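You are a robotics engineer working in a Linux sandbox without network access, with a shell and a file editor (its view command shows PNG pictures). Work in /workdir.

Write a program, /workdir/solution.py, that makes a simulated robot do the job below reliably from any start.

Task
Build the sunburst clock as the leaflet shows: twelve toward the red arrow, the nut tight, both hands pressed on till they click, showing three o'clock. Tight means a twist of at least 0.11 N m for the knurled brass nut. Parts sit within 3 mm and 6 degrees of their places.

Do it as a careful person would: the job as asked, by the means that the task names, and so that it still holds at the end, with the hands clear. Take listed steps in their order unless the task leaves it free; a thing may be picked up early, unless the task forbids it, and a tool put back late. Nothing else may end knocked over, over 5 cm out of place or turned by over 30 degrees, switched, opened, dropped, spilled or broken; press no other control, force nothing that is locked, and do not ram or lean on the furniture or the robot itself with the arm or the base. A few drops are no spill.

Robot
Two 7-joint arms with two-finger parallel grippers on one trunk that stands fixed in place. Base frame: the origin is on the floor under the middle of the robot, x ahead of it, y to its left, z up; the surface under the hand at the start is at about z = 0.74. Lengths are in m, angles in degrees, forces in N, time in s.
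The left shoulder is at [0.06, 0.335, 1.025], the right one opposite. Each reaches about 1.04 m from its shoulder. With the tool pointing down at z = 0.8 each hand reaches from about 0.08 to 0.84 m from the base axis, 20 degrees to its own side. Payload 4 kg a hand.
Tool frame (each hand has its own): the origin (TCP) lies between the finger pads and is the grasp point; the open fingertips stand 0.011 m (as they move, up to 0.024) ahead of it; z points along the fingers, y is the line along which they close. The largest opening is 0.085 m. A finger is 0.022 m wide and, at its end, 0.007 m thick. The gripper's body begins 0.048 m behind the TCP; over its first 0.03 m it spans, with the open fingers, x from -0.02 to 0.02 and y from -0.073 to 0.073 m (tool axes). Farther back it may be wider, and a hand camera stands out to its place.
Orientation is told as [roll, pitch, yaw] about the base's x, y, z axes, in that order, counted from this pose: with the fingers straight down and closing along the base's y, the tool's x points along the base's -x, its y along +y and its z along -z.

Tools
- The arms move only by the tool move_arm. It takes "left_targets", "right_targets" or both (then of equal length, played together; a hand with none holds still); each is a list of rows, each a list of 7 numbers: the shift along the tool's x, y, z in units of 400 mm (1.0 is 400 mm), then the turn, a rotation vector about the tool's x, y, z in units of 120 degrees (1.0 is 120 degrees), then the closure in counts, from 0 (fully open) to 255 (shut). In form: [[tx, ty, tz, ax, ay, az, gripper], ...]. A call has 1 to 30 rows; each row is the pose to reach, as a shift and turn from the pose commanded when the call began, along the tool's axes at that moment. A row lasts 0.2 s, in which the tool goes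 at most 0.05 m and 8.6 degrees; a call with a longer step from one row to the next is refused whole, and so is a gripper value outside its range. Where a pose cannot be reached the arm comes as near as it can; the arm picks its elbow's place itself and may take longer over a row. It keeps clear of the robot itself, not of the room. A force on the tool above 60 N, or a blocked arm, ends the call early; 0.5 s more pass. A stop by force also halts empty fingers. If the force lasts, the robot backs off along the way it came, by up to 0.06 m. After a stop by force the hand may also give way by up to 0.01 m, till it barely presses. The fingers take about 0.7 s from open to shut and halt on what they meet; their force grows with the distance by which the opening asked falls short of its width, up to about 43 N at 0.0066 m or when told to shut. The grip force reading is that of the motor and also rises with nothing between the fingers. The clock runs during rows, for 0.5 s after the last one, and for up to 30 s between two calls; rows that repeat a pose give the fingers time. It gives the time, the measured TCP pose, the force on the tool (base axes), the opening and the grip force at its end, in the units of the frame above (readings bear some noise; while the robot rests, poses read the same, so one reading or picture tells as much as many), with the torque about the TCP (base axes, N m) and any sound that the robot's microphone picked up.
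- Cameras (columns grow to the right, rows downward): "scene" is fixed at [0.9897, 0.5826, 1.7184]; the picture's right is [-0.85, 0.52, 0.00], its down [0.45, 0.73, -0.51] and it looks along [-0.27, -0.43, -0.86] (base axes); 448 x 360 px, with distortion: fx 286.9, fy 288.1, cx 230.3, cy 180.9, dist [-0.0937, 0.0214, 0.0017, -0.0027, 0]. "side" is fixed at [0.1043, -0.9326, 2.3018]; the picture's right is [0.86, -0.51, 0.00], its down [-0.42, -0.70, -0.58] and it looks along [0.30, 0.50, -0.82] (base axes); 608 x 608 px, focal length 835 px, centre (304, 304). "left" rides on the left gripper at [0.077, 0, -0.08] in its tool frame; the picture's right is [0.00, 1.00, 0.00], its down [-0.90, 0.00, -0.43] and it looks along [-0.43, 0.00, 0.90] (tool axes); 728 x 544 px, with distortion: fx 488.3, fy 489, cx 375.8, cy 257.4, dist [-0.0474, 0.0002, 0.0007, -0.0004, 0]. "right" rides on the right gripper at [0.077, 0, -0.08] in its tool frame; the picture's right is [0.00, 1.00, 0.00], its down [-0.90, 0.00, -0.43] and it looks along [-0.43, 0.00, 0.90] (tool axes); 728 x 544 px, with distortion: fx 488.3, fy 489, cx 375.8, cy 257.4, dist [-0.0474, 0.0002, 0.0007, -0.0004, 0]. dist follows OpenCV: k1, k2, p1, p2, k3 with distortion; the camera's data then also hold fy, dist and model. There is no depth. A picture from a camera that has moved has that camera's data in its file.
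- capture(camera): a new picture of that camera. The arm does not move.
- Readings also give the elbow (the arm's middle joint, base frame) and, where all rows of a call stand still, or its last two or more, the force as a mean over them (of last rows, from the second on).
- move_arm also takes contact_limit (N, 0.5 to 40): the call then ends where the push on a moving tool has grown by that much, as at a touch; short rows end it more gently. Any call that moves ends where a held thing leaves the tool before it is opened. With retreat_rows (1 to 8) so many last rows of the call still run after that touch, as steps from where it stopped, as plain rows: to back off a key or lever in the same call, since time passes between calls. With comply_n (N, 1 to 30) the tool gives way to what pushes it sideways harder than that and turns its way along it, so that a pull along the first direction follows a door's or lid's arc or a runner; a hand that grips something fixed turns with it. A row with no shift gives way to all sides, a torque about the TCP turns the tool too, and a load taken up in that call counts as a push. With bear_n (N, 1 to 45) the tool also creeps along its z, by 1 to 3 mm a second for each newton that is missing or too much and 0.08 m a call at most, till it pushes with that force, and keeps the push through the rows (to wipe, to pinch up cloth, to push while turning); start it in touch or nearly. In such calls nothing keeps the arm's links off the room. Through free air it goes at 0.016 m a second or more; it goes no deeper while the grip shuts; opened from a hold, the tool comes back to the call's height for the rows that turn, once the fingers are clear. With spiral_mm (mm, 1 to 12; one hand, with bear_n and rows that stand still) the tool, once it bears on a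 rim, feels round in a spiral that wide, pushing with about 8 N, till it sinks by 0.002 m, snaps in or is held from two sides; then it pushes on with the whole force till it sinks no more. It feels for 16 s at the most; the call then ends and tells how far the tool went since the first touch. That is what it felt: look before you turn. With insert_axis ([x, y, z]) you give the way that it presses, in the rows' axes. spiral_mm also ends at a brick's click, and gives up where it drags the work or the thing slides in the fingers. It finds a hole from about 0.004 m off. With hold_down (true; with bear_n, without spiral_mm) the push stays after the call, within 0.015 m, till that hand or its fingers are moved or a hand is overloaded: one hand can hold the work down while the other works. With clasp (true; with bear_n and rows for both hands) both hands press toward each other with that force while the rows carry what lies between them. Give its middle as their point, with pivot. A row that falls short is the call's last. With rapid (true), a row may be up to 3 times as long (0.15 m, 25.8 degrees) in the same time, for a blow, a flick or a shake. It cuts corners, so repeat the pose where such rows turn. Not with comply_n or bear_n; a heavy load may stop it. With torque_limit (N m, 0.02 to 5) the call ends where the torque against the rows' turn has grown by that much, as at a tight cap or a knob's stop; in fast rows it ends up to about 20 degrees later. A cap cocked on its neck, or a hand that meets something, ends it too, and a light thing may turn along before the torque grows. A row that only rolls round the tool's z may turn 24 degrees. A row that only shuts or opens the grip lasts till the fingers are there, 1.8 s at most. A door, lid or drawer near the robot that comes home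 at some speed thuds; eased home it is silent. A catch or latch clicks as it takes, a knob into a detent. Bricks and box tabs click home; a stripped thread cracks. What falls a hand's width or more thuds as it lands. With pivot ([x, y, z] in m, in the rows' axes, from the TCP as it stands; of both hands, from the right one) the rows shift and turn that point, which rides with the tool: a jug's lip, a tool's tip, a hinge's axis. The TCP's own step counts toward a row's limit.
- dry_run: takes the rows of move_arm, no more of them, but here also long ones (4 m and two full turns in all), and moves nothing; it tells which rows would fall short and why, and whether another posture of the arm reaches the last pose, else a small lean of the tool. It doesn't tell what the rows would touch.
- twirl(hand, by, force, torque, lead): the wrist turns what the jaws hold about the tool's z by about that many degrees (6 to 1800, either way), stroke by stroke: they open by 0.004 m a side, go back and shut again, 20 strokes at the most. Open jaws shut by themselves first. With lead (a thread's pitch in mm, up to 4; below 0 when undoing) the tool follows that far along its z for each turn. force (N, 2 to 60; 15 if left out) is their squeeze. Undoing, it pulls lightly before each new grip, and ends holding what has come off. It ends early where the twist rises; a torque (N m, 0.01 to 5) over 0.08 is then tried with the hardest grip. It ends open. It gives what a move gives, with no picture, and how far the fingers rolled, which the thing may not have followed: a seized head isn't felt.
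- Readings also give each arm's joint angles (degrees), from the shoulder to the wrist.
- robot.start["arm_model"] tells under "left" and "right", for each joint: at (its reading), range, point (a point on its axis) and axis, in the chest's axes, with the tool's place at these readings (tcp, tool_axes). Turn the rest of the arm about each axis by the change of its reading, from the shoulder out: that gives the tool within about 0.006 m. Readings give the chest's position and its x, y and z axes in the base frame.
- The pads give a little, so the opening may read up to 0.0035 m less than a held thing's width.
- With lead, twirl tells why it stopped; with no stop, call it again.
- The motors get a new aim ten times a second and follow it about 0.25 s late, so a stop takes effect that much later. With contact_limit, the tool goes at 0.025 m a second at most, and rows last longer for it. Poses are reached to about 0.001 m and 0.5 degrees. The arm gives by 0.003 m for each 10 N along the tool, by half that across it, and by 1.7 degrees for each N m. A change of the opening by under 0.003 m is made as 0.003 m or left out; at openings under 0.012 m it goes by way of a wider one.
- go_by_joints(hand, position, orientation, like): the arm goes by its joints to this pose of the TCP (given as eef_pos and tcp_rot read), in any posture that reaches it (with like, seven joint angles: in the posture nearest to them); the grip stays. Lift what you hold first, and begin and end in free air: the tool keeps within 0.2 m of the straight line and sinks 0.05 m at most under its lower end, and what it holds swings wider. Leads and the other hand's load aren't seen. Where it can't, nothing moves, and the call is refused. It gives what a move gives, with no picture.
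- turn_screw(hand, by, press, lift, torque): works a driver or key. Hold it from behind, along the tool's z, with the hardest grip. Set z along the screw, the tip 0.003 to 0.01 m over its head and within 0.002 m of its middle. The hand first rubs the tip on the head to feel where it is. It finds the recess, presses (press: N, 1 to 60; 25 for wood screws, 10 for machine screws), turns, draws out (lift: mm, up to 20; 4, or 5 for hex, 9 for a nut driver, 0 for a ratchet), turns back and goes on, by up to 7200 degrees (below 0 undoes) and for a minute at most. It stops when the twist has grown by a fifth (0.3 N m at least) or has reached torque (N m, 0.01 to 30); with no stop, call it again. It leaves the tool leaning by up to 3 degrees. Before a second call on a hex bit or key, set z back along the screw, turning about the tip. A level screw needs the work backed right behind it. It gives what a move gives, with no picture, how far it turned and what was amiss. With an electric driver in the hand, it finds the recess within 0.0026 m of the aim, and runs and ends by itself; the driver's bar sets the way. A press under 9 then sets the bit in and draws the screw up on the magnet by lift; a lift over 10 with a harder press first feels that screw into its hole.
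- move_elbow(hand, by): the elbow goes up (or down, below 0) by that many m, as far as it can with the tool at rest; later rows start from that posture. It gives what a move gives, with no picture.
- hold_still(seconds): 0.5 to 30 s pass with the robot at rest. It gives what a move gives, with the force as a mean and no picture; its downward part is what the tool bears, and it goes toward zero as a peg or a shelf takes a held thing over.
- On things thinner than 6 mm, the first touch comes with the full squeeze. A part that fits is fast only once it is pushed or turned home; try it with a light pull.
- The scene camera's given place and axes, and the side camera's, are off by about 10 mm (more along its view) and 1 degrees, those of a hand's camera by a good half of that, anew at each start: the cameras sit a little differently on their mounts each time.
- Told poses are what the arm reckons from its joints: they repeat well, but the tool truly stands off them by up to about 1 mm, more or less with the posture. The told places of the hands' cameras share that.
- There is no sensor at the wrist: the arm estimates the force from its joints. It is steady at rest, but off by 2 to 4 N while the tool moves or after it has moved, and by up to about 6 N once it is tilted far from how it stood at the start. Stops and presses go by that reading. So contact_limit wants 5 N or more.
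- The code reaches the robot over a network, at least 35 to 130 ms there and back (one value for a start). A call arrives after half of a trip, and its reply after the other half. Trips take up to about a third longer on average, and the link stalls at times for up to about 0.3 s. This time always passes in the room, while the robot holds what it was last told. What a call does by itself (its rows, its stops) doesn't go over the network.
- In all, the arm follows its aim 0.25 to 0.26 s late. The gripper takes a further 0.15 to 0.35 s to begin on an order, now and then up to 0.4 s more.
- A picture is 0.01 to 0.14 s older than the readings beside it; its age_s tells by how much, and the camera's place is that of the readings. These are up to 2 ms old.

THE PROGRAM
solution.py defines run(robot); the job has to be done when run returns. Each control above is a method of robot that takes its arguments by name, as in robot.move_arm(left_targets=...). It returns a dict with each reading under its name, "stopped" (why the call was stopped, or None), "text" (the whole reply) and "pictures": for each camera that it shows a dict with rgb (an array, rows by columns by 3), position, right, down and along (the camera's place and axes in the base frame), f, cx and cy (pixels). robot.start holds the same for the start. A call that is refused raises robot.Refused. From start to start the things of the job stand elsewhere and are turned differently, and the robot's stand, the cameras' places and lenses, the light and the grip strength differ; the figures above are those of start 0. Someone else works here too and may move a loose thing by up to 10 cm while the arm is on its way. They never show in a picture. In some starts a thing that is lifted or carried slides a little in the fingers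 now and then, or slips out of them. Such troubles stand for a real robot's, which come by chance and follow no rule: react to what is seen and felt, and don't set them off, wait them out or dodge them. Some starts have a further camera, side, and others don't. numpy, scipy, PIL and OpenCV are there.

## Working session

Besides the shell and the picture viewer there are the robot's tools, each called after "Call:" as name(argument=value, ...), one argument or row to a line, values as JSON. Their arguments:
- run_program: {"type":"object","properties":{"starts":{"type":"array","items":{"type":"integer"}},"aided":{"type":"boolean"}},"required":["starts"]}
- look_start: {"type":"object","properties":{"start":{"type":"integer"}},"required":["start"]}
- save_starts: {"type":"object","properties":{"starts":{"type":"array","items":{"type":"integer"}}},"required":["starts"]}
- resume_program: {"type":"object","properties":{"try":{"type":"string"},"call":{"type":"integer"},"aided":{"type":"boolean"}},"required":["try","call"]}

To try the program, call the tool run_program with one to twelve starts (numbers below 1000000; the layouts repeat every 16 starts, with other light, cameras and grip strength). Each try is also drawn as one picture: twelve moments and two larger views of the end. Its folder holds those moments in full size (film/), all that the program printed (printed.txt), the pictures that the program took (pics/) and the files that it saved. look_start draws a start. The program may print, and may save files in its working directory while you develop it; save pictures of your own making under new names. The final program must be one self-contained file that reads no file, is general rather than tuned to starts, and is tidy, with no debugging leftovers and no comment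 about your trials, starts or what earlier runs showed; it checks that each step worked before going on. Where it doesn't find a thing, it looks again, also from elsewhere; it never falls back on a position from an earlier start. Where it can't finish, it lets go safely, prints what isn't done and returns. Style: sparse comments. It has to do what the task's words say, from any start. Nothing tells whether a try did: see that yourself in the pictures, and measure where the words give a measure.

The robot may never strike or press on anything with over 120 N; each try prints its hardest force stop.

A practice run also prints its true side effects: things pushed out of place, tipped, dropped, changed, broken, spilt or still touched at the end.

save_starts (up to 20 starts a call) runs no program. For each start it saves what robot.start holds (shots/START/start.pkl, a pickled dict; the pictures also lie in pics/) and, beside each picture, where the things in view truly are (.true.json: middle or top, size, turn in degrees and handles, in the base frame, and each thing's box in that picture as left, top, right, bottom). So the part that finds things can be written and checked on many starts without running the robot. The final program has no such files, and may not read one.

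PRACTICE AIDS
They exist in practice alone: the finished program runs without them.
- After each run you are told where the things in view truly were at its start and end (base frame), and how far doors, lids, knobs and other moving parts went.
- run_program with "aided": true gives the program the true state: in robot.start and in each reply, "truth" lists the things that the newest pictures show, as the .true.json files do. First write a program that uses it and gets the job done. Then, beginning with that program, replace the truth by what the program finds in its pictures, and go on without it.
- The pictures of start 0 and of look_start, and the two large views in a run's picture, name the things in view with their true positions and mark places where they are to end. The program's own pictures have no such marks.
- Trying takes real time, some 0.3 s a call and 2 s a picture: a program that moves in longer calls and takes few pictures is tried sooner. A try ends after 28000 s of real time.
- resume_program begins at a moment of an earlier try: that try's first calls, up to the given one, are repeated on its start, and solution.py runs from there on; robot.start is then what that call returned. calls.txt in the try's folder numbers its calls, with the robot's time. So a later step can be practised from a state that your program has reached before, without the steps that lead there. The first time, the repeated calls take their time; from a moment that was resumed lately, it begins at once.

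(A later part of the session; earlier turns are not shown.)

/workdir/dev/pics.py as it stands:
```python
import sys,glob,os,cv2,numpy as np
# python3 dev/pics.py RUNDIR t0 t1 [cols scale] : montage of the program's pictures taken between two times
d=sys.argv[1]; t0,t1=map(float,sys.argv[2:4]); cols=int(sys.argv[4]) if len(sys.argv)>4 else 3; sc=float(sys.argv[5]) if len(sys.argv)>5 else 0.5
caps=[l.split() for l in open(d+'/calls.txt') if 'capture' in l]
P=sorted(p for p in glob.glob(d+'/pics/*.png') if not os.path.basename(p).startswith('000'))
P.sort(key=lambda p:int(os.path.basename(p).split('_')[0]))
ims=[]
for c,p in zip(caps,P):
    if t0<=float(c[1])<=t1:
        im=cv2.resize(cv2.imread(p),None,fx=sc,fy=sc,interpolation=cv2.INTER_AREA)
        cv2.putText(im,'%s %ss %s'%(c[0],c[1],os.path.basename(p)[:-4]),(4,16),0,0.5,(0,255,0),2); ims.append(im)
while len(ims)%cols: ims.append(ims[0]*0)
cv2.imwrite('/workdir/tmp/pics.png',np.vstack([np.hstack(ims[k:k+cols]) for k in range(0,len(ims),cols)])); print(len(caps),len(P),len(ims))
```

```bash
cd /workdir; cat src/d_bench.py; cat src/c_arm.py
```

```text
# ---------------------------------------------------------------- what is where

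KIT = {'long rest': 1, 'short rest': 1, 'dial': 1, 'bezel': 1, 'long': 4, 'short': 4, 'nut': 1, 'red': 1, 'black': 1}
DROOP = 3.3  # of a ray in its hole


def hanging(hole):
    """The pose of a fitted ray in the hub's frame."""
    return pose(yaw=hole) @ pose(HUB_RADIUS - HOLE_DEPTH / 2, 0, HOLE_Z, pitch=DROOP) @ pose(HALF[RAY_FOR[hole]] - HOLE_DEPTH / 2)


DRUM = lathe((72, -20), (72, 10))  # the hub with the bezel
SUNBURST = [(colour, place(hanging(hole), points)) for hole, kind in RAY_FOR.items() for colour, points in SHAPES[kind][:1]]
SPOKES = [('gold', *[np.vstack([place(pose(yaw=hole), rows((80, 140), ys, -14, 10)) for hole in HOLES['long']])
                     for ys in ((-3, 3), (-8.5, 8.5))])]
SLEEVE = [('white', ring(2.75, 31))]
CLOSE_UP = {**SHAPES, 'nut': [('shiny', SHAPES['nut'][0][1]), ('bore', ring(5, 8))]}


class Bench:
    def __init__(self):
        self.table = 740.0
        self.hub = None
        self.cradle = None  # where the hub stood at first
        self.loose = []     # what lies about, the rays' rests included
        self.fitted = {}    # what sits on the hub: rays by the angle of their hole, other parts by kind
        self.used = set()   # the holes that a ray went into; one that lies under its hole looks much the same
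        self.fast = set()   # what has been pushed, screwed or pressed home
        self.taken = set()  # the kinds that have been in the fingers
        self.ghosts = []    # what seemed to lie somewhere and was not there at a closer look
        self.bare = np.zeros(Relief.SIZE, bool)

    def home(self, key):
        if key in SEAT:
            return self.hub.T @ pose(z=(SEAT if key in self.fast else LOOSE)[key], yaw=POINTS_TO.get(key, 0))
        return self.hub.T @ pose(yaw=key) @ pose(HUB_RADIUS - HOLE_DEPTH + HALF[RAY_FOR[key]], 0, HOLE_Z)

    def misfit(self, key):
        """A fitted part's pose, counted from its place."""
        return inv(self.home(key)) @ self.fitted[key].T

    def relief(self, *without, more=(), ground=0):
        things = [self.hub, *self.loose, *self.fitted.values(), *more]
        return Relief([t for t in things if t and t not in without], self.table + ground)

    def backdrop(self):
        """Heights of whatever stands behind the bare table, taken to slope back as the leaflet does."""
        x = np.arange(Relief.SIZE[0], dtype=np.float32)[:, None]
        foot = (x * self.bare).max(0)
        return np.clip(1.45 * (x - foot), 0, 265) * (foot > 400)

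    def lying(self, kind):
        return [t for t in self.loose if t.kind == kind]

    def beneath(self, things, margin):
        """The loose parts over which these things would stand."""
        roof, floor = Relief(things, 0), np.diag([1.0, 1.0, 0.0, 1.0])
        return [t for t in self.loose if t.kind in WIDTH and roof.clearance(floor @ t.T, t.points(), margin) < 0]

    def lacking(self, kind):
        return KIT[kind] - sum(t.kind == kind for t in [*self.loose, *self.fitted.values()])

    def in_slot(self, T):
        for rest in self.lying('long rest') + self.lying('short rest'):
            x, y, _ = at(inv(rest.T) @ T)
            if abs(x) < 20 and np.abs(np.subtract(SLOTS, y)).min() < 9 and abs(sin(yaw_of(T) - yaw_of(rest.T))) < 0.12:
                return True
        return False

    def covers(self, *without):
        """The known solids that could be mistaken for a part; a part may lie on the flat ones."""
        return [points for t in [self.hub, *self.fitted.values(), *self.loose] if t not in without and 'rest' not in t.kind
                for points in t.solids()[t.kind in ('hub', 'dial'):]]

    def sightings(self, views, kind, *without, area=WORK_AREA):
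        """Poses of the unknown things of a kind that the views show, taken to lie flat, the surest first."""
        covers = self.covers(*without)
        if 'rest' in kind:
            covers += [t.solids()[0] for t in (self.hub, *self.lying('long rest'))]
        found = [(score - norm(at(view.T) - at(T)) / 3000, view, T) for view in views
                 for score, T in view.search(kind, self.table + REST_Z * (kind in HALF), covers, area)]
        if 'rest' in kind:  # half hidden under its rays, it is easily misplaced from one side alone
            found = [(score + sum(v.match(PATTERNS[kind], T[None], covers)[0] for v in views if v is not view) / 2, view, T)
                     for score, view, T in found]
        poses = []
        for _, view, T in sorted(found, key=lambda f: -f[0]):
            if kind in HALF and not self.in_slot(T):
                T = view.refine(SHAPES[kind], view.slide(T, self.level(kind)), FLAT, covers)
            if all(norm((at(T) - at(other))[:2]) > 12 for other in poses):
                poses.append(T)
        return poses

    def level(self, kind):
        """The height of a part that lies on the bare table."""
        return self.table + 6.7 * (kind in HALF)

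    def near_others(self, thing, margin):
        return self.relief(thing).clearance(thing.T, thing.points(), margin) < -4

    def find_fallen(self, views, kind, point):
        """Finds a part that may lie on or under others, or face down."""
        alike = [points for t in [*self.fitted.values(), *self.loose] for points in t.solids()[2 * (t.kind == 'dial'):]
                 if t.kind == kind or (t.kind, kind) == ('dial', 'nut')]
        T = locate(views, kind, self.table, alike, [(c - 170, c + 170) for c in point[:2]])
        if T is None:
            return None
        thing = Thing(kind, T)
        if T[2, 2] < 0:
            thing.T, thing.face_down = T @ pose(z=8, roll=180), True
        flat = thing.T[2, 3] < self.level(kind) + 2.5 and tilt(T) < 12
        if flat:
            thing.T = pose(*at(thing.T)[:2], self.level(kind), yaw_of(T))
        thing.caught = not flat or thing.face_down or self.near_others(thing, 12)
        return thing

    def take_stock(self, views):
        self.loose = []
        for kind in KIT:
            if self.lacking(kind):
                poses = [T for T in self.sightings(views, kind)
                         if all(ghost.kind != kind or norm(at(ghost.T) - at(T)) > 15 for ghost in self.ghosts)]
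                self.loose += [Thing(kind, T) for T in poses[:self.lacking(kind)]]
        for view in views:
            self.note_bare(view)

    def note_bare(self, view):
        table = cv2.medianBlur(np.uint8(view.share('table') > 0.5), 21) & view.open_area()
        H = view.K @ (inv(view.T) @ pose(*Relief.CORNER, self.table))[:3, [1, 0, 3]]
        self.bare |= cv2.warpPerspective(table, H, Relief.SIZE[::-1], flags=cv2.WARP_INVERSE_MAP | cv2.INTER_NEAREST) > 0

    def bare_length(self, lane):
        """How far the bare table reaches along the x of a pose."""
        strip = np.array([rows((0, 200), (y,), 0, 1) for y in range(-8, 9, 4)])
        i, j = np.round(place(lane, strip)[..., :2] - Relief.CORNER).astype(int).T
        return max(np.flatnonzero(self.bare[i, j].mean(1) > 0.7), default=0)

    def find_again(self, view, thing, within):
        """Updates the pose of a loose thing and tells whether the view shows it."""
        area = [(c - within - 70, c + within + 70) for c in at(thing.T)[:2]]
        near = [T for T in self.sightings([view], thing.kind, thing, area=area) if norm((at(T) - at(thing.T))[:2]) < within]
        if near:
            T = min(near, key=lambda T: norm(at(T) - at(thing.T))) if thing.kind in HALF else near[0]
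            thing.T = pose(*at(T), yaw_of(thing.T)) if thing.kind in ('nut', 'bezel') else T
        return bool(near)

    def check_clock(self, view):
        """Sees where the hub stands and what sits on it, and tells which of the fitted parts the view lacks."""
        before = self.hub.T
        spots = before @ pose(*grid(*[np.arange(-100, 101, 2)] * 2))
        for boss in (PATTERNS['dial'][:1], []):  # a stray bezel looks like the rim alone
            score, T = view.best(PATTERNS['rim'] + boss, spots)
            if score > (0.45 if boss else 0.3):
                break
        else:
            raise Trouble('the hub is not where it was')
        turns = T @ pose(yaw=np.arange(-40, 40.1, 0.5))
        if 'dial' in self.fitted:  # it hides the arrow
            T = view.refine(SUNBURST, view.best(SPOKES, turns)[1], FLAT, [place(T, DRUM)])
            self.hub.T = view.refine(SHAPES['dial'][2:], T, (3, 3, 0, 0, 0, 0))
            if 'black' not in self.fitted:
                self.hub.T = view.refine(SLEEVE, self.hub.T, (1, 1, 0, 0, 0, 0), reach=1.5)
        else:
            self.hub.T = view.refine(SHAPES['hub'], view.best(PATTERNS['hub'][1:], turns)[1], FLAT)
        for thing in self.fitted.values():
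            thing.T = self.hub.T @ inv(before) @ thing.T
        missing = set()
        for key in [*self.used, *[kind for kind in ('dial', 'bezel', *HANDS) if kind in self.taken]]:
            if key == 'dial' and 'black' in self.fitted:  # the hand hides its mark
                continue
            sure = key in SEAT and key in self.fast or key == 'dial' and 'nut' in self.fitted
            T = self.see_ray(view, key) if key in RAY_FOR else self.see_part(view, key, sure)
            if T is not None:
                self.fitted[key] = Thing(RAY_FOR.get(key, key), T)
            elif key in self.fitted and not sure:
                missing.add(key)
        return missing

    def see_ray(self, view, hole):
        kind, drum = RAY_FOR[hole], [place(self.hub.T, DRUM)]
        score, T = view.best(FLANKS[kind], self.hub.T @ pose(yaw=np.arange(-2, 2.1, 0.5)) @ hanging(hole), drum)
        if score < 0.25:
            return None
        score, capped = view.best(ENDS[kind], T @ pose(np.arange(-5, 26.0)), drum)
        if score < 0.4:
            return self.fitted[hole].T if hole in self.fitted else None
        return view.refine([piece for piece in SHAPES[kind] if piece[0] != 'white'], capped, (2, 1, 0, 1, 0, 0), drum)

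    def see_part(self, view, kind, sure):
        if kind == 'bezel':
            score, T = view.best(PATTERNS[kind], self.home(kind) @ pose(*grid(*[np.arange(-6, 7)] * 2)))
            return view.refine(SHAPES[kind][:1], T, (3, 3, 0, 0, 0, 0)) if score > 0.4 else None
        above = [points for key, t in self.fitted.items() if SEAT.get(key, 0) > SEAT[kind] for points in t.solids()]
        poses = self.home(kind) @ pose(*grid((-1, 0, 1), (-1, 0, 1), 0, np.arange(0, 360, 2)))
        score, T = view.best(MOUNTED[kind][-1:] if sure else MOUNTED[kind], poses, above)
        return view.refine(SHAPES[kind], T, (1, 1, 0, 3, 0, 0), above, reach=2) if score > 0.45 else None

    def find_held(self, view, kind, hold):
        """The pose of a held part in the tool's frame; None if it has slid too far to go on with."""
        pieces = CLOSE_UP[kind]
        T = max((view.tool @ pose(x) @ hold for x in sorted(np.arange(-10, 10.1, 0.5), key=abs)),
                key=lambda T: np.mean(view.agreement(pieces, T)))
        grip = view.tool @ pose(z=tip_z(view.opening) - 5)
        T = view.refine(pieces, T, (2, 0.7, 0.7, 1.5, 0.5, 1.5), pivot=grip, reach=2)
        change = inv(view.tool @ hold) @ T
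        judge = max if view.camera.dazzled else min  # glare can swallow a white piece
        if judge(view.agreement(pieces, T)) > 0.4 and norm(at(change)) < 6 and tilt(change) < 4:
            slide = at(inv(view.tool) @ T) - at(hold)  # the pads fix the rest better than the picture does
            return moved(hold, slide * (1, 0, 0)) @ pose(yaw=yaw_of(change) * (kind in POINTS_TO))


# ---------------------------------------------------------------- the arms

STILL = np.zeros(6)


def counts(opening):
    return int(np.clip(255 * (1 - opening / OPEN), 0, 255))


class Link:
    """Passes calls on to the robot, keeps the newest readings and listens for a part that snaps on or pops off."""

    def __init__(self, robot):
        self.robot, self.reply, self.sound = robot, robot.start, None

    def call(self, name, **arguments):
        try:
            self.reply = getattr(self.robot, name)(**arguments)
        except self.robot.Refused as refusal:
            raise Trouble(f'{name} was refused: {refusal}')
        if heard := re.search(r'heard:.*(snap|pop)', self.reply['text']):
            self.sound = heard[1]
        return self.reply


class Arm:
    def __init__(self, link, name):
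        self.link, self.name = link, name
        self.side = 1 if name == 'left' else -1
        start = link.robot.start
        model = start['arm_model'][name]
        joints = 1000 * (np.array(model['point'] + [model['tcp']]) @ start['chest axes'] + start['chest position'])
        self.shoulder = joints[1]
        self.span = norm(joints[3] - joints[1]) + norm(joints[5] - joints[3])
        self.wrist = norm(joints[7] - joints[5])
        self.rest_pose = pose(400, 520 * self.side, 1020, 25 * self.side) @ DOWN
        self.camera = Camera()
        self.closure = 0
        self.held = self.hold = None
        self.slips = []  # where a part left the fingers
        self.parked = False

    def read(self, name):
        return np.array(self.link.reply[f'{self.name}_{name}'], float)

    @property
    def tool(self):
        roll, pitch, yaw = self.read('tcp_rot')
        return pose(*1000 * self.read('eef_pos'), yaw, 0, pitch) @ pose(roll=roll) @ pose(yaw=180) @ DOWN

    @property
    def opening(self):
        return 1000 * float(self.read('opening'))

    def to_wrist(self, T):
        return at(T) - self.wrist * T[..., :3, 2] - self.shoulder

    def strain(self, T):
        """How awkward tool poses are; infinite where they are out of reach."""
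        wrist = self.to_wrist(T)
        slack = self.span - norm(wrist, axis=-1)
        twist = np.abs(wrap(heading(T) - bearing(wrist)))
        cost = np.maximum(22 - slack, 0) / 8 + np.maximum(twist - 110, 0) / 25 + (tilt(T) / 14) ** 2
        return np.where((slack < 7) | (slack > 400) | (twist > 158), np.inf, cost)

    def reachable(self, T, slack=10):
        """The pose, leaned outward as far as it has to be."""
        for _ in range(60):
            wrist = self.to_wrist(T)
            if norm(wrist) < self.span - slack:
                break
            lean = turned(np.array([wrist[1], -wrist[0], 0]) / norm(wrist[:2]))
            T = moved(lean @ moved(T, -at(T)), at(T))
        return T

    def path(self, start, goal, step, turn=8.0):
        """Poses along a straight way; the tool turns the way that its last joint allows."""
        last_joint = -self.side * self.read('joint angles')[6]
        ends = []
        for T, twist in ((start, last_joint), (goal, 0)):
            near = bearing(self.to_wrist(T)) + twist
            yaw = near + wrap(heading(T) - near)
            ends.append(np.r_[at(T), yaw, rotvec(T @ inv(pose(yaw=yaw) @ DOWN))[:2]])
        way = ends[1] - ends[0]
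        n = int(max(norm(way[:3]) / step, norm(way[3:]) / turn)) + 1
        return np.array([turned((*s[4:], 0), s[:3]) @ pose(yaw=s[3]) @ DOWN
                         for s in np.linspace(ends[0], ends[1], n + 1)[1:]])

    def play(self, steps, closures=None, **options):
        """Plays steps (shift and turn in the tool's axes) and tells why they were stopped, if they were."""
        closures = closures or [self.closure] * len(steps)
        rows = [[*map(float, np.r_[step[:3] / 400, step[3:] / 120]), c] for step, c in zip(steps, closures)]
        stopped = self.link.call('move_arm', **{f'{self.name}_targets': rows}, **options)['stopped']
        self.closure, self.parked = closures[-1], False
        if self.held and self.opening < WIDTH[self.held.kind] - 5:
            lost, self.held = self.held, None
            self.slips.append(at(self.tool))
            raise Trouble(f'a part slipped from the fingers ({NAMES[lost.kind]})')
        return stopped

    def move(self, goal, step=45, settle=0, **options):
        """Goes straight to the goal and tells whether something stopped it."""
        for _ in range(12):
            start = self.tool
            path = self.path(start, goal, min(step, 30) if self.held else step)
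            steps = [np.r_[at(D), rotvec(D)] for D in inv(start) @ path[:20]]
            last = len(path) <= 20
            stopped = self.play(steps + steps[-1:] * (settle if last else 0), **options)
            if stopped or last:
                return bool(stopped)
        return True

    def arc(self, axis, by, n):
        """So many steps that turn the tool about an upright axis."""
        start = self.tool
        angles = np.linspace(0, by, n + 1)[1:]
        if tilt(start) < 1:
            return [np.array([0, 0, 0, 0, 0, -a]) for a in angles]
        way = inv(start) @ pose(*axis[:2], 0, angles) @ pose(*-axis[:2]) @ start
        return [np.r_[at(D), a * start[2, :3]] for a, D in zip(angles, way)]

    def go(self, goal, **options):
        """A move through free air, which has to arrive."""
        for _ in range(3):
            stopped = self.move(goal, **options)
            miss = inv(self.tool) @ goal
            if norm(at(miss)) < 3 and norm(rotvec(miss)) < 2:
                return
            if stopped and norm(self.read('contact_force')) > 15:
                break
        raise Trouble(f'the {self.name} arm did not get where it was sent')

    def rise(self, dz):
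        self.go(self.reachable(raised(self.tool, dz), 5), step=20)

    def grip(self, opening):
        if counts(opening) != self.closure:
            self.play([STILL], [counts(opening)])

    def bear(self, force, rows, **options):
        """Pushes straight down with that force."""
        down = [float(v) for v in -self.tool[2, :3]]
        self.play([STILL] * rows, bear_n=force, insert_axis=down, **options)

    def ease_off(self):
        """Takes back the push that stays after bearing, without lifting."""
        start = self.tool
        for _ in range(5):
            force = self.read('contact_force')[2]
            if force < 5 or self.tool[2, 3] > start[2, 3] + 1:
                break
            self.move(raised(self.tool, 0.55 * force), step=4, settle=1)

    def raise_elbow(self):
        if abs(self.read('joint angles')[2]) > 25:
            self.link.call('move_elbow', hand=self.name, by=0.2)

    def look(self):
        picture = self.link.robot.capture(camera=self.name)['pictures'][self.name]
        return View(picture, self.camera, self.tool, self.opening)

    def aim(self, point, target, yaw, pitch=0):
        """A pose in reach that brings a point of the tool's frame to the target."""
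        T = pose(yaw=yaw, pitch=-pitch) @ DOWN
        for _ in range(6):
            T = self.reachable(moved(T, target - place(T, point[None])[0]), 15)
        return T
```

```bash
cd /workdir; cat src/b_view.py
```

```text
# ---------------------------------------------------------------- pictures

def rows(x, ys, z, step):
    return np.vstack([box(x, (y, y), (z, z), step) for y in ys])


def rings(radii, z, n):
    return np.vstack([ring(r, z, n) for r in radii])


def stick_pattern(colour, half):
    inner = rows((half - 16, 2 - half), (-2.5, 2.5), 0, 6)
    end = rows((3 - half, 7 - half), (-2, 2), 0, 4), rows((-3 - half, -6 - half), (-2, 2), 0, 3)
    return [(colour, inner, rows((3 - half, half - 16), (y,), 0, 6)) for y in (-8.5, 8.5)] + [(colour, *end)]


def rest_pattern(half):
    inner = rows((6 - half, half - 6), (0, -47, 47, -93, 93), 5, half / 2)
    beside = np.vstack([box((half + 7,) * 2, (-95, 95), (5, 5), 13), rows((5 - half, half - 5), (108,), 5, 9)])
    return [('warm', inner, beside * (side, side, 1)) for side in (1, -1)]


def hand_pattern(colour, start, end, flank):
    return [(colour, ring(4.8, 5, 8), ring(11.5, 4, 14)[1:]),
            (colour, rows((start, end), (-1, 1), 0.8, 3), rows((start, end), (-flank, flank), 0.8, 3))]


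def cap_pattern(colour, half, step):
    cap, around = [ring(r, 0, 10) + (half - 6.5, 0, 0) for r in (3.5, 13)]
    return colour, cap, np.vstack([around, rows((half - 16, half - 56), (0,), 0, step)])


# For each kind of thing: colours, each with points that have it and points that do not.
PATTERNS = {
    'hub': [('pale', rings((25, 47, 64), -1, 16)[::-1], ring(80, -9, 36)),
            ('red', rows((32, 62), (0,), 0, 5), rows((32, 62), (-13, 13), 0, 10))],
    'rim': [('pale', rings((61, 66), 0, 24), ring(80, -5, 48))],
    'dial': [('gold', rings((10, 14), 8, 10), ring(25, 5, 16)),
             ('white', ring(30, 3, 16), ring(13, 8, 8)),
             ('red', rows((47, 50), (-1, 1), 3, 3), rows((48, 48), (-11, 11), 3, 1))],
    'bezel': [('braid', rings((61, 66), 6, 24), rings((50, 77), 6, 24))],
    'nut': [('brass', rings((7.5, 9.5), 5, 10), ring(16, 4, 16))],
    'red': hand_pattern('red', 15, 29, 8),
    'black': hand_pattern('dark', 20, 42, 7),
    'long': [*stick_pattern('gold', HALF['long']), cap_pattern('white', HALF['long'], 4)],
    'short': [cap_pattern('red', HALF['short'], 40), *stick_pattern('brown', HALF['short'])],
    'long rest': rest_pattern(49),
    'short rest': rest_pattern(33),
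}
FLANKS = {'long': PATTERNS['long'][:2], 'short': PATTERNS['short'][1:3]}
ENDS = {'long': [('gold', rows((38, 42), (-2, 2), 0, 1), rows((45, 49), (-2, 2), 0, 1))], 'short': PATTERNS['short'][:1]}
MOUNTED = {**PATTERNS, 'black': hand_pattern('ink', 20, 42, 7)}
ANY_TURN = np.arange(0, 360, 4.0)
# The step and the turns of a search, and the score that is enough.
SEARCH = {'hub': (6, ANY_TURN, 0.3), 'long rest': (6, ANY_TURN[:45], 0.35), 'short rest': (6, ANY_TURN[:45], 0.35),
          'dial': (3, ANY_TURN, 0.4), 'bezel': (3, [0], 0.5), 'long': (2.5, ANY_TURN, 0.4), 'short': (2, ANY_TURN, 0.4),
          'nut': (2, [0], 0.85), 'red': (1.5, ANY_TURN, 0.6), 'black': (2, ANY_TURN, 0.68)}
WORK_AREA = (430, 1000), (-650, 650)
FLAT = (5, 5, 0, 5, 0, 0)  # how far a pose may stray in x, y, z, yaw, roll and pitch


def ramp(x, low, high):
    return np.clip((x - low) / (high - low), 0, 1)


class Camera:
    def __init__(self):
        self.error = np.zeros(6)  # of its mount: shift and turn
        self.tint = None          # the colour that the table has in its pictures
        self.dazzled = False


class View:
    """A hand camera's picture, freed from distortion."""

    def __init__(self, picture, camera, tool, opening):
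        self.K = np.array([[picture['f'], 0, picture['cx']], [0, picture.get('fy', picture['f']), picture['cy']], [0, 0, 1]])
        self.rgb = cv2.undistort(np.array(picture['rgb'], np.uint8), self.K, np.array(picture.get('dist', np.zeros(5)), float))
        self.camera, self.tool, self.opening = camera, tool, opening
        self.told = np.eye(4)
        self.told[:3, :3] = Rotation.from_matrix(np.array([picture[k] for k in ('right', 'down', 'along')]).T).as_matrix()
        self.told[:3, 3] = place(tool, CAMERA[None])[0]
        if camera.tint is None:
            colours = np.log(cv2.blur(np.float32(self.rgb), (7, 7)) + 8).reshape(-1, 3)
            tint = colours[np.argsort(colours[:, 0] - colours[:, 2])[len(colours) // 20:len(colours) // 3]].mean(0)
            camera.dazzled = float(np.mean(self.rgb[..., 2] > 250)) > 0.3
            if camera.dazzled:  # the grey fingers still show the cast
                tint = np.median(colours[~self.open_area().ravel()], 0) + (-0.12, 0, 0.12)
            camera.tint = np.float32(tint - tint.mean())

    @property
    def T(self):
        return self.told @ turned(self.camera.error[3:], self.camera.error[:3])

    def pixel(self, points, T=np.eye(4)):
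        M = (self.K @ (inv(self.T) @ T)[..., :3, :]).astype(np.float32)
        h = M[..., :3] @ points.T.astype(np.float32) + M[..., 3:]
        return np.swapaxes(h[..., :2, :] / np.maximum(h[..., 2:, :], 1), -1, -2)

    def scale(self, T):
        """Pixels to the millimetre at a pose."""
        return self.K[0, 0] / max((inv(self.T) @ T)[2, 3], 50)

    def slide(self, T, z):
        """Moves a pose along the line of sight to a height, or to each of several."""
        sight = at(T) - at(self.T)
        return pose(*np.moveaxis(at(T) + np.multiply.outer(z - T[2, 3], sight / sight[2]), -1, 0), yaw_of(T))

    def pick(self, image, uv):
        u, v = [np.clip(uv[..., k] + 0.5, 0, image.shape[1 - k] - 1).astype(np.int32) for k in (0, 1)]
        return image[v, u]

    @cached_property
    def layers(self):
        rgb = np.float32(self.rgb)
        r, g, b = np.moveaxis(np.log(cv2.GaussianBlur(rgb, (0, 0), 0.8) + 8) - self.camera.tint, -1, 0)
        rg, gb, light = r - g, g - b, (r + g + b) / 3
        shade = cv2.morphologyEx(cv2.blur(light, (7, 7)), cv2.MORPH_CLOSE, np.ones((75, 75))) - light
        grain = np.sqrt(np.abs(cv2.cornerMinEigenVal(light, 9)))
        bleached = ramp(rgb[..., 1] - rgb[..., 2], 6, 20) * (rgb[..., 1] > 247)
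        red, gold, grey = ramp(rg - gb, 0.15, 0.45), ramp(gb - rg, 0.25, 0.45), ramp(rg + gb, 0.55, 0.4)
        warm = np.maximum(ramp(gb, 0.17, 0.29), bleached) * (1 - red)
        dark = ramp(shade + 2 * np.clip(rg + gb, 0, 0.15), 0.35, 0.6) * grey
        layers = {
            'red': red, 'gold': gold, 'dark': dark, 'warm': warm, 'brass': warm + gold,
            'braid': warm * ramp(grain, 0.02, 0.045),
            'white': ramp(rg + gb, 0.08, 0.18) * grey * (1 - dark),
            'table': ramp(rg + gb, 0.17, 0.11),
            'pale': np.maximum(warm, ramp(rgb[..., 0], 245, 252) * (1 - red)),    # wood, even where it is washed out
            'brown': 5 * ramp(rg + gb, 0.4, 1.4) * (1 - red) * (1 - gold),        # only its contrast tells it from wood
            'ink': 2 * ramp(shade + 0.3 * self.camera.dazzled, 0.3, 1.3) * grey,  # darker than a shadow on the dial
        }
        return {colour: np.uint8(50 * layer) for colour, layer in layers.items()}

    def share(self, colour):
        """How much each pixel has of a colour; 1 is plenty."""
        return self.layers[colour] / np.float32(50)

    def contrast(self, colour, uv):
        """Values at these pixels that are higher for the colour than for its surroundings."""
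        rgb = np.float32(cv2.remap(self.rgb, np.float32(uv), None, cv2.INTER_LINEAR))
        r, g, b = np.moveaxis(rgb * np.exp((-0.12, 0, 0.14) - self.camera.tint), -1, 0)
        return {'warm': r - b, 'gap': b - r, 'gold': g - b, 'red': r - g, 'brown': -b, 'dark': -g, 'white': np.minimum(r, b),
                'shiny': rgb / 2, 'bore': rgb / 2}[colour]  # these two may differ in any way

    def open_area(self, covers=()):
        """The pixels that show neither the fingers nor any of these solids."""
        hidden = np.pad(np.zeros(np.subtract(self.rgb.shape[:2], 4), np.uint8), 2, constant_values=1)
        for points in [place(self.tool, finger) for finger in gripper(self.opening)] + list(covers):
            uv = self.pixel(points)
            if np.abs(uv).max() < 1e4:
                cv2.fillConvexPoly(hidden, cv2.convexHull(np.round(uv).astype(np.int32)), 1)
        return cv2.dilate(hidden, np.ones((5, 5))) == 0

    def match(self, pattern, poses, covers=(), turns=np.eye(4)[None]):
        """How well the picture agrees with the pattern at each pose and each turn of it, from 0 to about 1."""
        seen = self.open_area(covers)
        score = np.ones(len(poses) * len(turns), np.float32)
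        for colour, *sets in pattern:
            image = np.dstack([self.share(colour) * seen, seen])
            left = np.flatnonzero(score > 0.1)
            for chosen in np.array_split(left, len(left) // 5000 + 1):
                T = poses[chosen // len(turns)] @ turns[chosen % len(turns)]
                inner, outer = [self.pick(image, self.pixel(points, T)).mean(1) + (0, 1e-6) for points in sets]
                contrast = inner[:, 0] / inner[:, 1] - outer[:, 0] / outer[:, 1]
                score[chosen] *= np.interp(contrast, (0, 1, 3), (0, 1, 1.1)) * ramp(np.minimum(inner, outer)[:, 1], 0.1, 0.6)
        return score * (score > 0.1)

    def best(self, pattern, poses, covers=()):
        poses = poses.reshape(-1, 4, 4)
        score = self.match(pattern, poses, covers)
        good = poses[score >= 0.97 * score.max()]
        return score.max(), good[norm(good - good.mean(0), axis=(1, 2)).argmin()]

    def search(self, kind, z, covers=(), area=WORK_AREA, strictness=1):
        """Scores and poses of the things of a kind that seem to lie at that height."""
        step, turns, enough = SEARCH[kind]
        enough *= strictness
        colour, inner, _ = PATTERNS[kind][0]
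        x, y = grid(*[np.arange(*span, step) for span in area])
        uv = self.pixel(np.c_[x, y, np.full(len(x), z + inner[0, 2])])
        hit = self.pick(self.share(colour) * self.open_area(covers), uv) > 0.6
        spots, turns = pose(x[hit], y[hit], z), pose(yaw=turns) @ pose(*-inner[0, :2])
        score = self.match(PATTERNS[kind], spots, covers, turns).reshape(len(spots), len(turns))
        found = []
        while len(found) < 6 and score.size and score.max() > enough / 2:
            i, j = np.unravel_index(score.argmax(), score.shape)
            first = spots[i] @ turns[j]
            T = self.refine(SHAPES[kind], first, FLAT, covers)
            found.append((max(score[i, j], *self.match(PATTERNS[kind], T[None], covers)), T))
            i, j = np.nonzero(score)
            score[i, j] *= norm(at(spots)[i] + at(turns)[j] - at(first), axis=1) > 6 * step
        return [(score, T) for score, T in found if score > enough]

    def edges(self, pieces, T, width, covers=()):
        """For each piece: the points of its outline that are in sight, their normals, and the edges near them."""
        for k, (colour, points) in enumerate(pieces):
            if colour is None:
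                continue
            uv = self.pixel(points, T)
            hull = cv2.convexHull(np.ascontiguousarray(uv), returnPoints=False)[:, 0]
            hull = np.r_[hull, hull[0]]
            sides = np.diff(uv[hull], axis=0)
            length = np.r_[0, np.cumsum(norm(sides, axis=1))]
            along = np.arange(0, length[-1], max(2.5, length[-1] / 200))
            P = np.stack([np.interp(along, length, axis) for axis in points[hull].T], -1)
            tangent = sides[np.searchsorted(length, along, 'right') - 1]
            tangent /= norm(tangent, axis=1)[:, None]
            normal = tangent[:, ::-1] * (1, -1)

            offsets = np.arange(-width - 2, width + 2.1, 0.5)
            lines = self.pixel(P, T)[:, None] + offsets[:, None] * normal[:, None]
            profile = sum(self.contrast(colour, lines + s * tangent[:, None]) for s in (-1, 0, 1)) / 3
            fall = -2 * gaussian_filter1d(profile, 1.6, axis=1, order=1, mode='nearest')
            fall = norm(fall, axis=2) if fall.ndim == 3 else fall
            others = [place(T, p) for j, (c, p) in enumerate(pieces) if j > k or j < k and c == colour]
            seen = self.pick(self.open_area([*covers, *others]), lines)
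            i, j = np.arange(len(P)), (fall * seen)[:, 4:-4].argmax(1) + 4
            a, b, c = fall[i, j - 1], fall[i, j], fall[i, j + 1]
            edge = lines[i, j] + normal * (0.25 * (a - c) / np.minimum(a - 2 * b + c, -1e-6))[:, None]
            edge[(b < a) | (b < c) | (b < 3) | ~seen[i, j]] = np.nan
            yield np.c_[P, normal, edge][seen[:, len(offsets) // 2]]

    def agreement(self, pieces, T, covers=()):
        """For each piece in sight, the share of its outline along which an edge runs."""
        near = 0.6 * self.scale(T)
        return [np.mean(norm(self.pixel(e[:, :3], T) - e[:, 5:], axis=1) < near)
                for e in self.edges(pieces, T, 2 * near, covers) if len(e) > 25] or [0]

    def refine(self, pieces, T, spread, covers=(), reach=4, pivot=None):
        """The pose near T at which the outline fits best; it strays along and about the axes of the pivot."""
        pivot = T if pivot is None else pivot

        def scene(x):
            return [(self, pieces, pivot @ pose(*x) @ inv(pivot) @ T)]

        widths = np.geomspace(max(reach * self.scale(T), 3), 2.5, 3)
        return scene(adjust(scene, np.array(spread), widths, covers))[0][2]


def adjust(scene, spread, widths, covers=()):
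    """Fits outlines to edges. scene(x) lists views with pieces and poses; spread is how far x is likely to stray."""
    x = np.zeros(len(spread))
    for width in widths:
        found = [np.vstack(list(view.edges(pieces, T, width, covers))) for view, pieces, T in scene(x * spread)]
        found = [e[np.isfinite(e[:, 5])] for e in found]

        def misses(x):
            return np.concatenate([((view.pixel(e[:, :3], T) - e[:, 5:]) * e[:, 3:5]).sum(1)
                                   for (view, _, T), e in zip(scene(x * spread), found)])

        for _ in range(4):
            miss = misses(x)
            J = np.stack([(misses(x + 0.02 * e) - miss) / 0.02 for e in np.eye(len(x))], 1)
            JW = J.T / (1 + (miss / max(width / 4, 0.7)) ** 2) * min(1, 30 * len(found) / max(len(miss), 1))
            x = x - np.linalg.solve(JW @ J + np.eye(len(x)), JW @ miss + x)
    return x * spread


def locate(views, kind, table, covers, area):
    """The pose, at any height and slant, on which views from several sides agree; None if there is none."""
    seeds = [view.slide(T, table + np.arange(65.0)) for view in views for z in (5, 40)
             for _, T in view.search(kind, table + z, covers, area, 0.5)]
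    if not seeds:
        return None
    seeds = np.concatenate(seeds)
    x = np.c_[at(seeds), yaw_of(seeds), np.zeros((len(seeds), 2))]
    spread = np.array([2, 2, 2, 5 * (len(SEARCH[kind][1]) > 1), 8 * (kind not in HALF), 8])
    leeway = spread * ((1, 1, 2, 1, 1, 1) if kind in HANDS else 0.5)
    chance = np.random.default_rng(0)
    for shake in np.geomspace(1, 0.2, 10):
        x = np.vstack([x, chance.choice(x, 3000) + chance.normal(0, shake * spread, (3000, 6))])
        score = np.mean([view.match(PATTERNS[kind], pose(*x.T), covers) for view in views], 0)
        x = x[np.argsort(norm(x[:, 4:], axis=1) / 300 - score)[:150]]

    def fit(roll):
        start = pose(*x[0]) @ pose(z=0.8 + 5 * abs(sin(roll)), roll=roll) @ pose(z=-0.8)

        def scene(d):  # each view may be a little out of place
            T = start @ pose(*d[:6])
            return [(view, SHAPES[kind], moved(T, (*off, 0))) for view, off in zip(views, d[6:].reshape(-1, 2))]

        d = adjust(scene, np.r_[leeway, [0.6] * 2 * len(views)], (8, 5, 3, 2.5), covers)
        return np.mean([np.mean(view.agreement(pieces, T, covers)) for view, pieces, T in scene(d)]), start @ pose(*d[:6])

    fits = [fit(roll) for roll in ((0, 180, 90, -90) if kind in HANDS else (0,))]
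    agreement, T = max(fits, key=lambda found: found[0] - tilt(found[1]) / 300)
    return T if agreement > 0.36 else None


def calibrate(views, hub):
    """Finds the errors of the cameras' mounts, and with them the hub's true place."""
    cameras = list({view.camera: None for view in views})

    def scene(x):
        own = dict(zip(cameras, x[1:].reshape(-1, 8)))
        for camera in cameras:
            camera.error = own[camera][2:]
        return [(view, SHAPES['hub'][:1], moved(hub, (*own[view.camera][:2], x[0]))) for view in views]

    spread = np.array([20] + [20, 20, 7, 7, 7, 0.6, 0.6, 0.6] * len(cameras))
    return scene(adjust(scene, spread, (50, 30, 12, 6, 3)))[0][2]
```

```bash
cd /workdir; grep capture runs/074_start70014/calls.txt | tr '\n' ';' | sed 's/ s capture//g'; echo; python3 dev/pics.py runs/074_start70014 180 700 6 0.4; cat dev/log.py; cat dev/restore.py; cat dev/rebuild.py | head -60
```

```text
6 14.0;8 16.8;11 22.8;13 25.6;15 34.6;17 39.6;20 43.6;23 47.8;26 52.0;28 55.2;32 65.5;35 71.4;37 74.5;40 80.2;43 84.5;46 88.6;49 99.2;51 101.6;53 104.0;56 110.4;58 112.8;60 115.1;63 134.1;65 136.5;67 138.9;71 146.1;73 148.7;75 151.0;77 171.4;81 176.6;91 189.7;125 240.9;128 247.2;130 250.0;133 256.0;135 258.8;137 267.0;139 271.0;141 274.9;144 282.5;146 284.9;148 287.3;151 293.7;153 296.0;155 298.4;157 314.4;159 318.3;161 322.3;164 330.9;166 333.3;168 335.7;171 342.9;173 345.2;175 347.6;177 365.4;179 369.4;181 373.4;184 380.6;186 384.6;188 388.6;190 395.4;195 404.4;199 408.5;212 425.3;215 432.3;217 435.0;221 442.8;223 445.5;226 457.6;228 460.0;230 462.4;234 469.7;236 472.1;238 474.5;241 494.2;243 496.6;245 498.9;249 509.0;251 511.4;253 513.8;255 531.1;257 535.1;259 539.1;261 545.5;265 555.1;269 559.5;280 576.3;290 590.1;294 600.3;296 602.0;298 604.4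;300 608.2;302 611.0;305 617.7;307 620.5;309 628.8;311 632.8;313 636.7;316 644.3;318 647.5;320 649.8;323 656.2;325 658.6;327 660.9;329 675.8;331 679.7;333 683.7;336 692.4;338 694.8;340 697.2;344 705.3;346 707.6;348 710.0;350 727.6;352 731.6;354 735.6;357 743.0;359 747.0;361 751.0;365 765.0;367 766.7;369 770.5;371 773.2;375 781.0;377 783.8;380 795.9;382 798.3;384 800.6;388 807.9;390 810.3;392 812.7;395 832.5;397 834.8;399 837.2;403 847.0;405 849.4;407 851.8;409 869.6;411 873.6;413 878.3;416 890.7;418 892.4;420 894.1;422 895.8;424 897.5;426 901.3;428 904.0;431 910.2;433 913.0;435 921.8;437 925.8;439 929.8;442 937.4;444 939.8;446 942.2;449 948.6;451 951.1;453 953.5;455 969.2;457 973.2;459 977.1;463 987.3;465 989.7;467 992.1;471 1000.2;473 1002.6;475 1005.0;477 1022.6;479 1026.6;481 1030.6;484 1037.9;486 1041.8;488 1045.8;492 1059.4;494 1061.1;496 1062.8;498 1066.6;500 1069.4;504 1077.2;506 1080.0;508 1087.9;510 1091.8;512 1095.8;516 1104.9;518 1107.3;520 1109.7;524 1116.3;526 1118.7;528 1121.1;530 1135.7;532 1139.7;534 1143.6;538 1152.3;540 1154.7;542 1157.0;546 1165.8;548 1168.1;550 1170.5;552 1187.0;554 1190.9;556 1194.9;559 1202.1;561 1206.1;563 1210.1;568 1224.5;570 1226.2;572 1227.9;574 1231.6;576 1234.4;580 1241.3;582 1244.1;584 1252.4;586 1256.4;588 1260.4;592 1270.3;594 1272.7;596 1275.0;600 1282.3;602 1284.7;604 1287.1;607 1305.6;609 1308.0;611 1310.3;615 1319.3;617 1321.7;619 1324.0;621 1341.6;623 1345.6;625 1349.5;628 1361.7;630 1363.3;
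231 231 84


import pickle, traceback, builtins


class Log:
    def __init__(self):
        self.lines, self.shots, self.job, self.stack = [], [], None, []

    def now(self):
        if not self.job: return 0
        return self.job.link.reply['time_s']

    def attach(self, robot):
        log = self
        init = Worker.__init__
        def made(job, robot):
            init(job, robot); log.job = job
        Worker.__init__ = made
        vinit = View.__init__
        def seen(v, picture, camera, tool, opening):
            vinit(v, picture, camera, tool, opening)
            j = log.job; arm = [a for a in j.arms if a.camera is camera][0]
            pic = dict(picture); pic['rgb'] = cv2.imencode('.png', np.asarray(pic['rgb']))[1]
            log.shots.append(dict(tag=log.stack[-1] if log.stack else '', arm=arm.name, pic=pic, tool=tool, opening=opening, truth=None, time=log.now(),
                                  held=arm.held and (arm.held.kind, arm.hold.copy()), world=log.world(), error=camera.error.copy(), tint=camera.tint))
            log.lines.append('      shot %d %s' % (len(log.shots) - 1, log.shots[-1]['tag']))
        View.__init__ = seen
        call = Link.call
        log.calls = 0
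        def called(link, name, **a):
            r = call(link, name, **a)
            extra = [l for l in r['text'].split('\n') if 'heard' in l or 'spiral' in l or 'first touch' in l]
            if r['stopped'] or extra: log.lines.append('      %.0f %s %s' % (log.now(), str(r['stopped'])[:110], extra))
            return r
        Link.call = called
        go = Arm.go
        def went(arm, goal, **o):
            try: go(arm, goal, **o)
            except Trouble as t:
                miss = inv(arm.tool) @ goal
                print('  go', arm.name, at(goal).round(), round(heading(goal)), round(tilt(goal)), 'miss', at(miss).round(1), rotvec(miss).round(1), arm.read('joint angles').round())

                raise
        Arm.go = went
        move = Arm.move
        log.forces = []
        def moving(arm, goal, **o):
            before = arm.tool
            r = move(arm, goal, **o)
            if log.stack[-1:] == ['insert'] and arm.held and o.get('settle') and o.get('step') < 5:
                T = arm.tool @ arm.hold
                log.forces.append('%.1f(%.1f)' % (arm.read('contact_force') @ T[:3, 0], (at(arm.tool) - at(goal)) @ T[:3, 0]))
            if log.stack[-1:] == ['seat'] and arm.held: log.forces.append('%.1f,%.1f,%.1f' % tuple(at(arm.tool) - at(goal)))
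            if log.stack[-1:] == ['shove']: print('     shove', at(arm.tool).round(), round(tilt(arm.tool)), arm.read('contact_force').round(1))
            return r
        Arm.move = moving
        for name in ('overview', 'prepare', 'inspect', 'reach_for', 'carry', 'insert', 'seat', 'turn', 'screw', 'push_home', 'put_aside', 'put_away', 'drag', 'turn_over', 'press', 'loosen', 'twist', 'take_stock', 'find_again', 'right_hub', 'bare_length'):
            self.trace(name)

    def world(self):
        j = self.job
        return j.hub and dict(hub=j.hub.T.copy(), loose=[(t.kind, t.T) for t in j.loose], fitted={k: (t.kind, t.T) for k, t in j.fitted.items()}, fast=set(j.fast), table=j.table)

    def trace(self, name):
        f = getattr(Job, name); log = self
        def g(job, *a, **k):
            p = a[0] if a else None
            if name == 'reach_for':
                T = p.thing.T @ p.grasp
                print('%4.0f take %s %s c%.0f %s %.0f/%.0f' % (log.now(), p.thing.kind, p.arm.name[0], p.cost, at(p.thing.T).round().astype(int), tilt(T), tilt(p.goal @ p.grasp)))
            elif name in ('insert', 'turn', 'screw', 'loosen', 'push_home', 'put_aside', 'put_away', 'press', 'drag', 'turn_over', 'right_hub'):
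                print('%4.0f' % log.now(), name, *[x for x in a if isinstance(x, (str, int))])
            if name == 'carry': hold = p.hold
            if name == 'find_again': before = a[1].T
            if name == 'twist': h0 = heading(p.tool); grip = Arm.grip; marks = []; p.grip = lambda o: (marks.append((round(float(wrap(heading(p.tool) - h0))), float(p.read('grasp_force')), float(p.read('moment')[2]))), grip(p, o))
            log.stack.append(name)
            try: r = f(job, *a, **k)
            finally:
                log.stack.pop()
                if name == 'seat': print('     seat', *log.forces); log.forces.clear()
            if name == 'bare_length': print('     lane', r)
            if name == 'insert': print('     forces', *log.forces); log.forces.clear()
            if name == 'carry': print('     held', (at(p.hold) - at(hold)).round(1), round(float(tilt(inv(hold) @ p.hold)), 1))
            if name == 'twist': del p.grip; print('     twist', a[2], marks[0][2], marks[-1], r)
            if name == 'find_again': print('     again', r, (at(a[1].T) - at(before)).round(1), round(float(wrap(yaw_of(a[1].T) - yaw_of(before))), 1))
            if name == 'prepare': print('     cams', *[x.camera.error.round(1) for x in job.arms], 'hub', at(job.hub.T).round(1))
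            if name == 'take_stock': print('     stock', *['%s%s' % (t.kind, at(t.T).round().astype(int)) for t in job.loose], 'lacking', [k for k in KIT if job.lacking(k)])
            if name == 'inspect':
                print('     hub', at(job.hub.T)[:2].round(1), '%.1f' % yaw_of(job.hub.T),
                      *['%s:%.1f' % (key, job.misfit(key)[0, 3] if key in RAY_FOR else norm(at(job.misfit(key))[:2]) if key in ('bezel', 'nut') else yaw_of(job.misfit(key))) for key in job.fitted])
            return r
        setattr(Job, name, g)

    def dump(self):
        import resource; self.lines.append('peak MB %d' % (resource.getrusage(resource.RUSAGE_SELF).ru_maxrss // 1024))
        open('log.txt', 'w').write('\n'.join(self.lines) + '\n')
        pickle.dump(self.shots, open('shots.pkl', 'wb'))


LOG = Log(); QUIET = False


def print(*a):
    line = ' '.join(str(x) for x in a)
    LOG.lines.append(line)
    if line.startswith(('Trying', 'Not done', 'Stopped', 'The clock', '!')) and not (QUIET and line.startswith('Trying')): builtins.print(round(LOG.now()), line)


_run = run


def run(robot):
    LOG.attach(robot)
    try:
        (globals().get('experiment') or _run)(robot)
    except Exception:
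        print('! crash', traceback.format_exc()[-900:])
    finally:
        LOG.dump()


def restore(robot, run, index, closure=(0, 0), look=True):
    """Job as it was at a shot (resume at that capture's call)."""
    S = pickle.load(open('/workdir/runs/%s/shots.pkl' % run, 'rb')); s = S[index]; w = s['world']
    if 'time_s' not in robot.start or 'arm_model' not in robot.start: builtins.print('! keys', list(robot.start)[:40])
    job = Job(robot)
    job.table = w['table']; job.hub = Thing('hub', w['hub'].copy()); job.loose = [Thing(k, T.copy()) for k, T in w['loose']]
    job.fitted = {key: Thing(k, T.copy()) for key, (k, T) in w['fitted'].items()}; job.fast = set(w['fast']); job.used = {k for k in job.fitted if k in RAY_FOR}; job.taken = {t.kind for t in job.fitted.values()}
    arms = {a.name: a for a in job.arms}
    for t in S[:index + 1]: arms[t['arm']].camera.error = t['error']; arms[t['arm']].camera.tint = t['tint']
    for a, c in zip(job.arms, closure): a.closure = c; a.parked = a.name != s['arm']
    def view(t):
        p = dict(t['pic']); p['rgb'] = cv2.imdecode(p['rgb'], 1); return View(p, arms[t['arm']].camera, t['tool'], t['opening'])
    for t in S[:index]:
        if t['tag'] == 'overview': job.note_bare(view(t))
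    if s['tag'] == 'inspect': job.check_clock(view(s)); job.seen_by = arms[s['arm']]
    if s['held']: arms[s['arm']].held = Thing(s['held'][0], s['tool'] @ s['held'][1]); arms[s['arm']].hold = s['held'][1]
    LOG.shots.clear(); LOG.lines.clear()
    return job, arms[s['arm']]


def verbose(job, arm):
    play = Arm.play
    def p(a, steps, closures=None, **o):
        try: return play(a, steps, closures, **o)
        finally: print('! %.0f n%d c%d' % (LOG.now(), len(steps), a.closure), at(a.tool).round(1), 'open %.1f grip %.0f' % (a.opening, a.read('grasp_force')), a.read('contact_force'), a.read('moment')[2], job.link.sound or '')
    Arm.play = p


def truth(robot, arm, *names):
    r = robot.capture(camera=arm.name)
    print('! truth', [(t['name'].split()[-1], t['centre'], t['yaw']) for t in r['truth'] if any(n in t['name'] for n in names)])
exec(open('/workdir/dev/data.py').read())
import json
def cam_pose(p):
    T=np.eye(4); T[:3,:3]=Rotation.from_matrix(np.array([p[k] for k in('right','down','along')]).T).as_matrix(); T[:3,3]=1000*np.array(p['position']); return T
def views_from(d,n,ref=('062',323)):
    """Views of a run of the final build, from its pics; the mounts as told are taken from a logged run."""
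    S,_=load(*ref); M={s['arm']:inv(s['tool'])@cam_pose(s['pic']) for s in S[:4]}; cams={a:Camera() for a in M}
    P=sorted([p for p in glob.glob(d+'/pics/*.png') if not os.path.basename(p).startswith('000')],key=lambda p:int(os.path.basename(p).split('_')[0]))
    V=[]
    for p in P[:n]:
        pic=json.load(open(p[:-4]+'.json')); pic['rgb']=cv2.imread(p)[:,:,::-1]; a=p[:-4].split('_')[-1]
        V.append(View(pic,cams[a],cam_pose(pic)@inv(M[a]),85.2))
    return V
```

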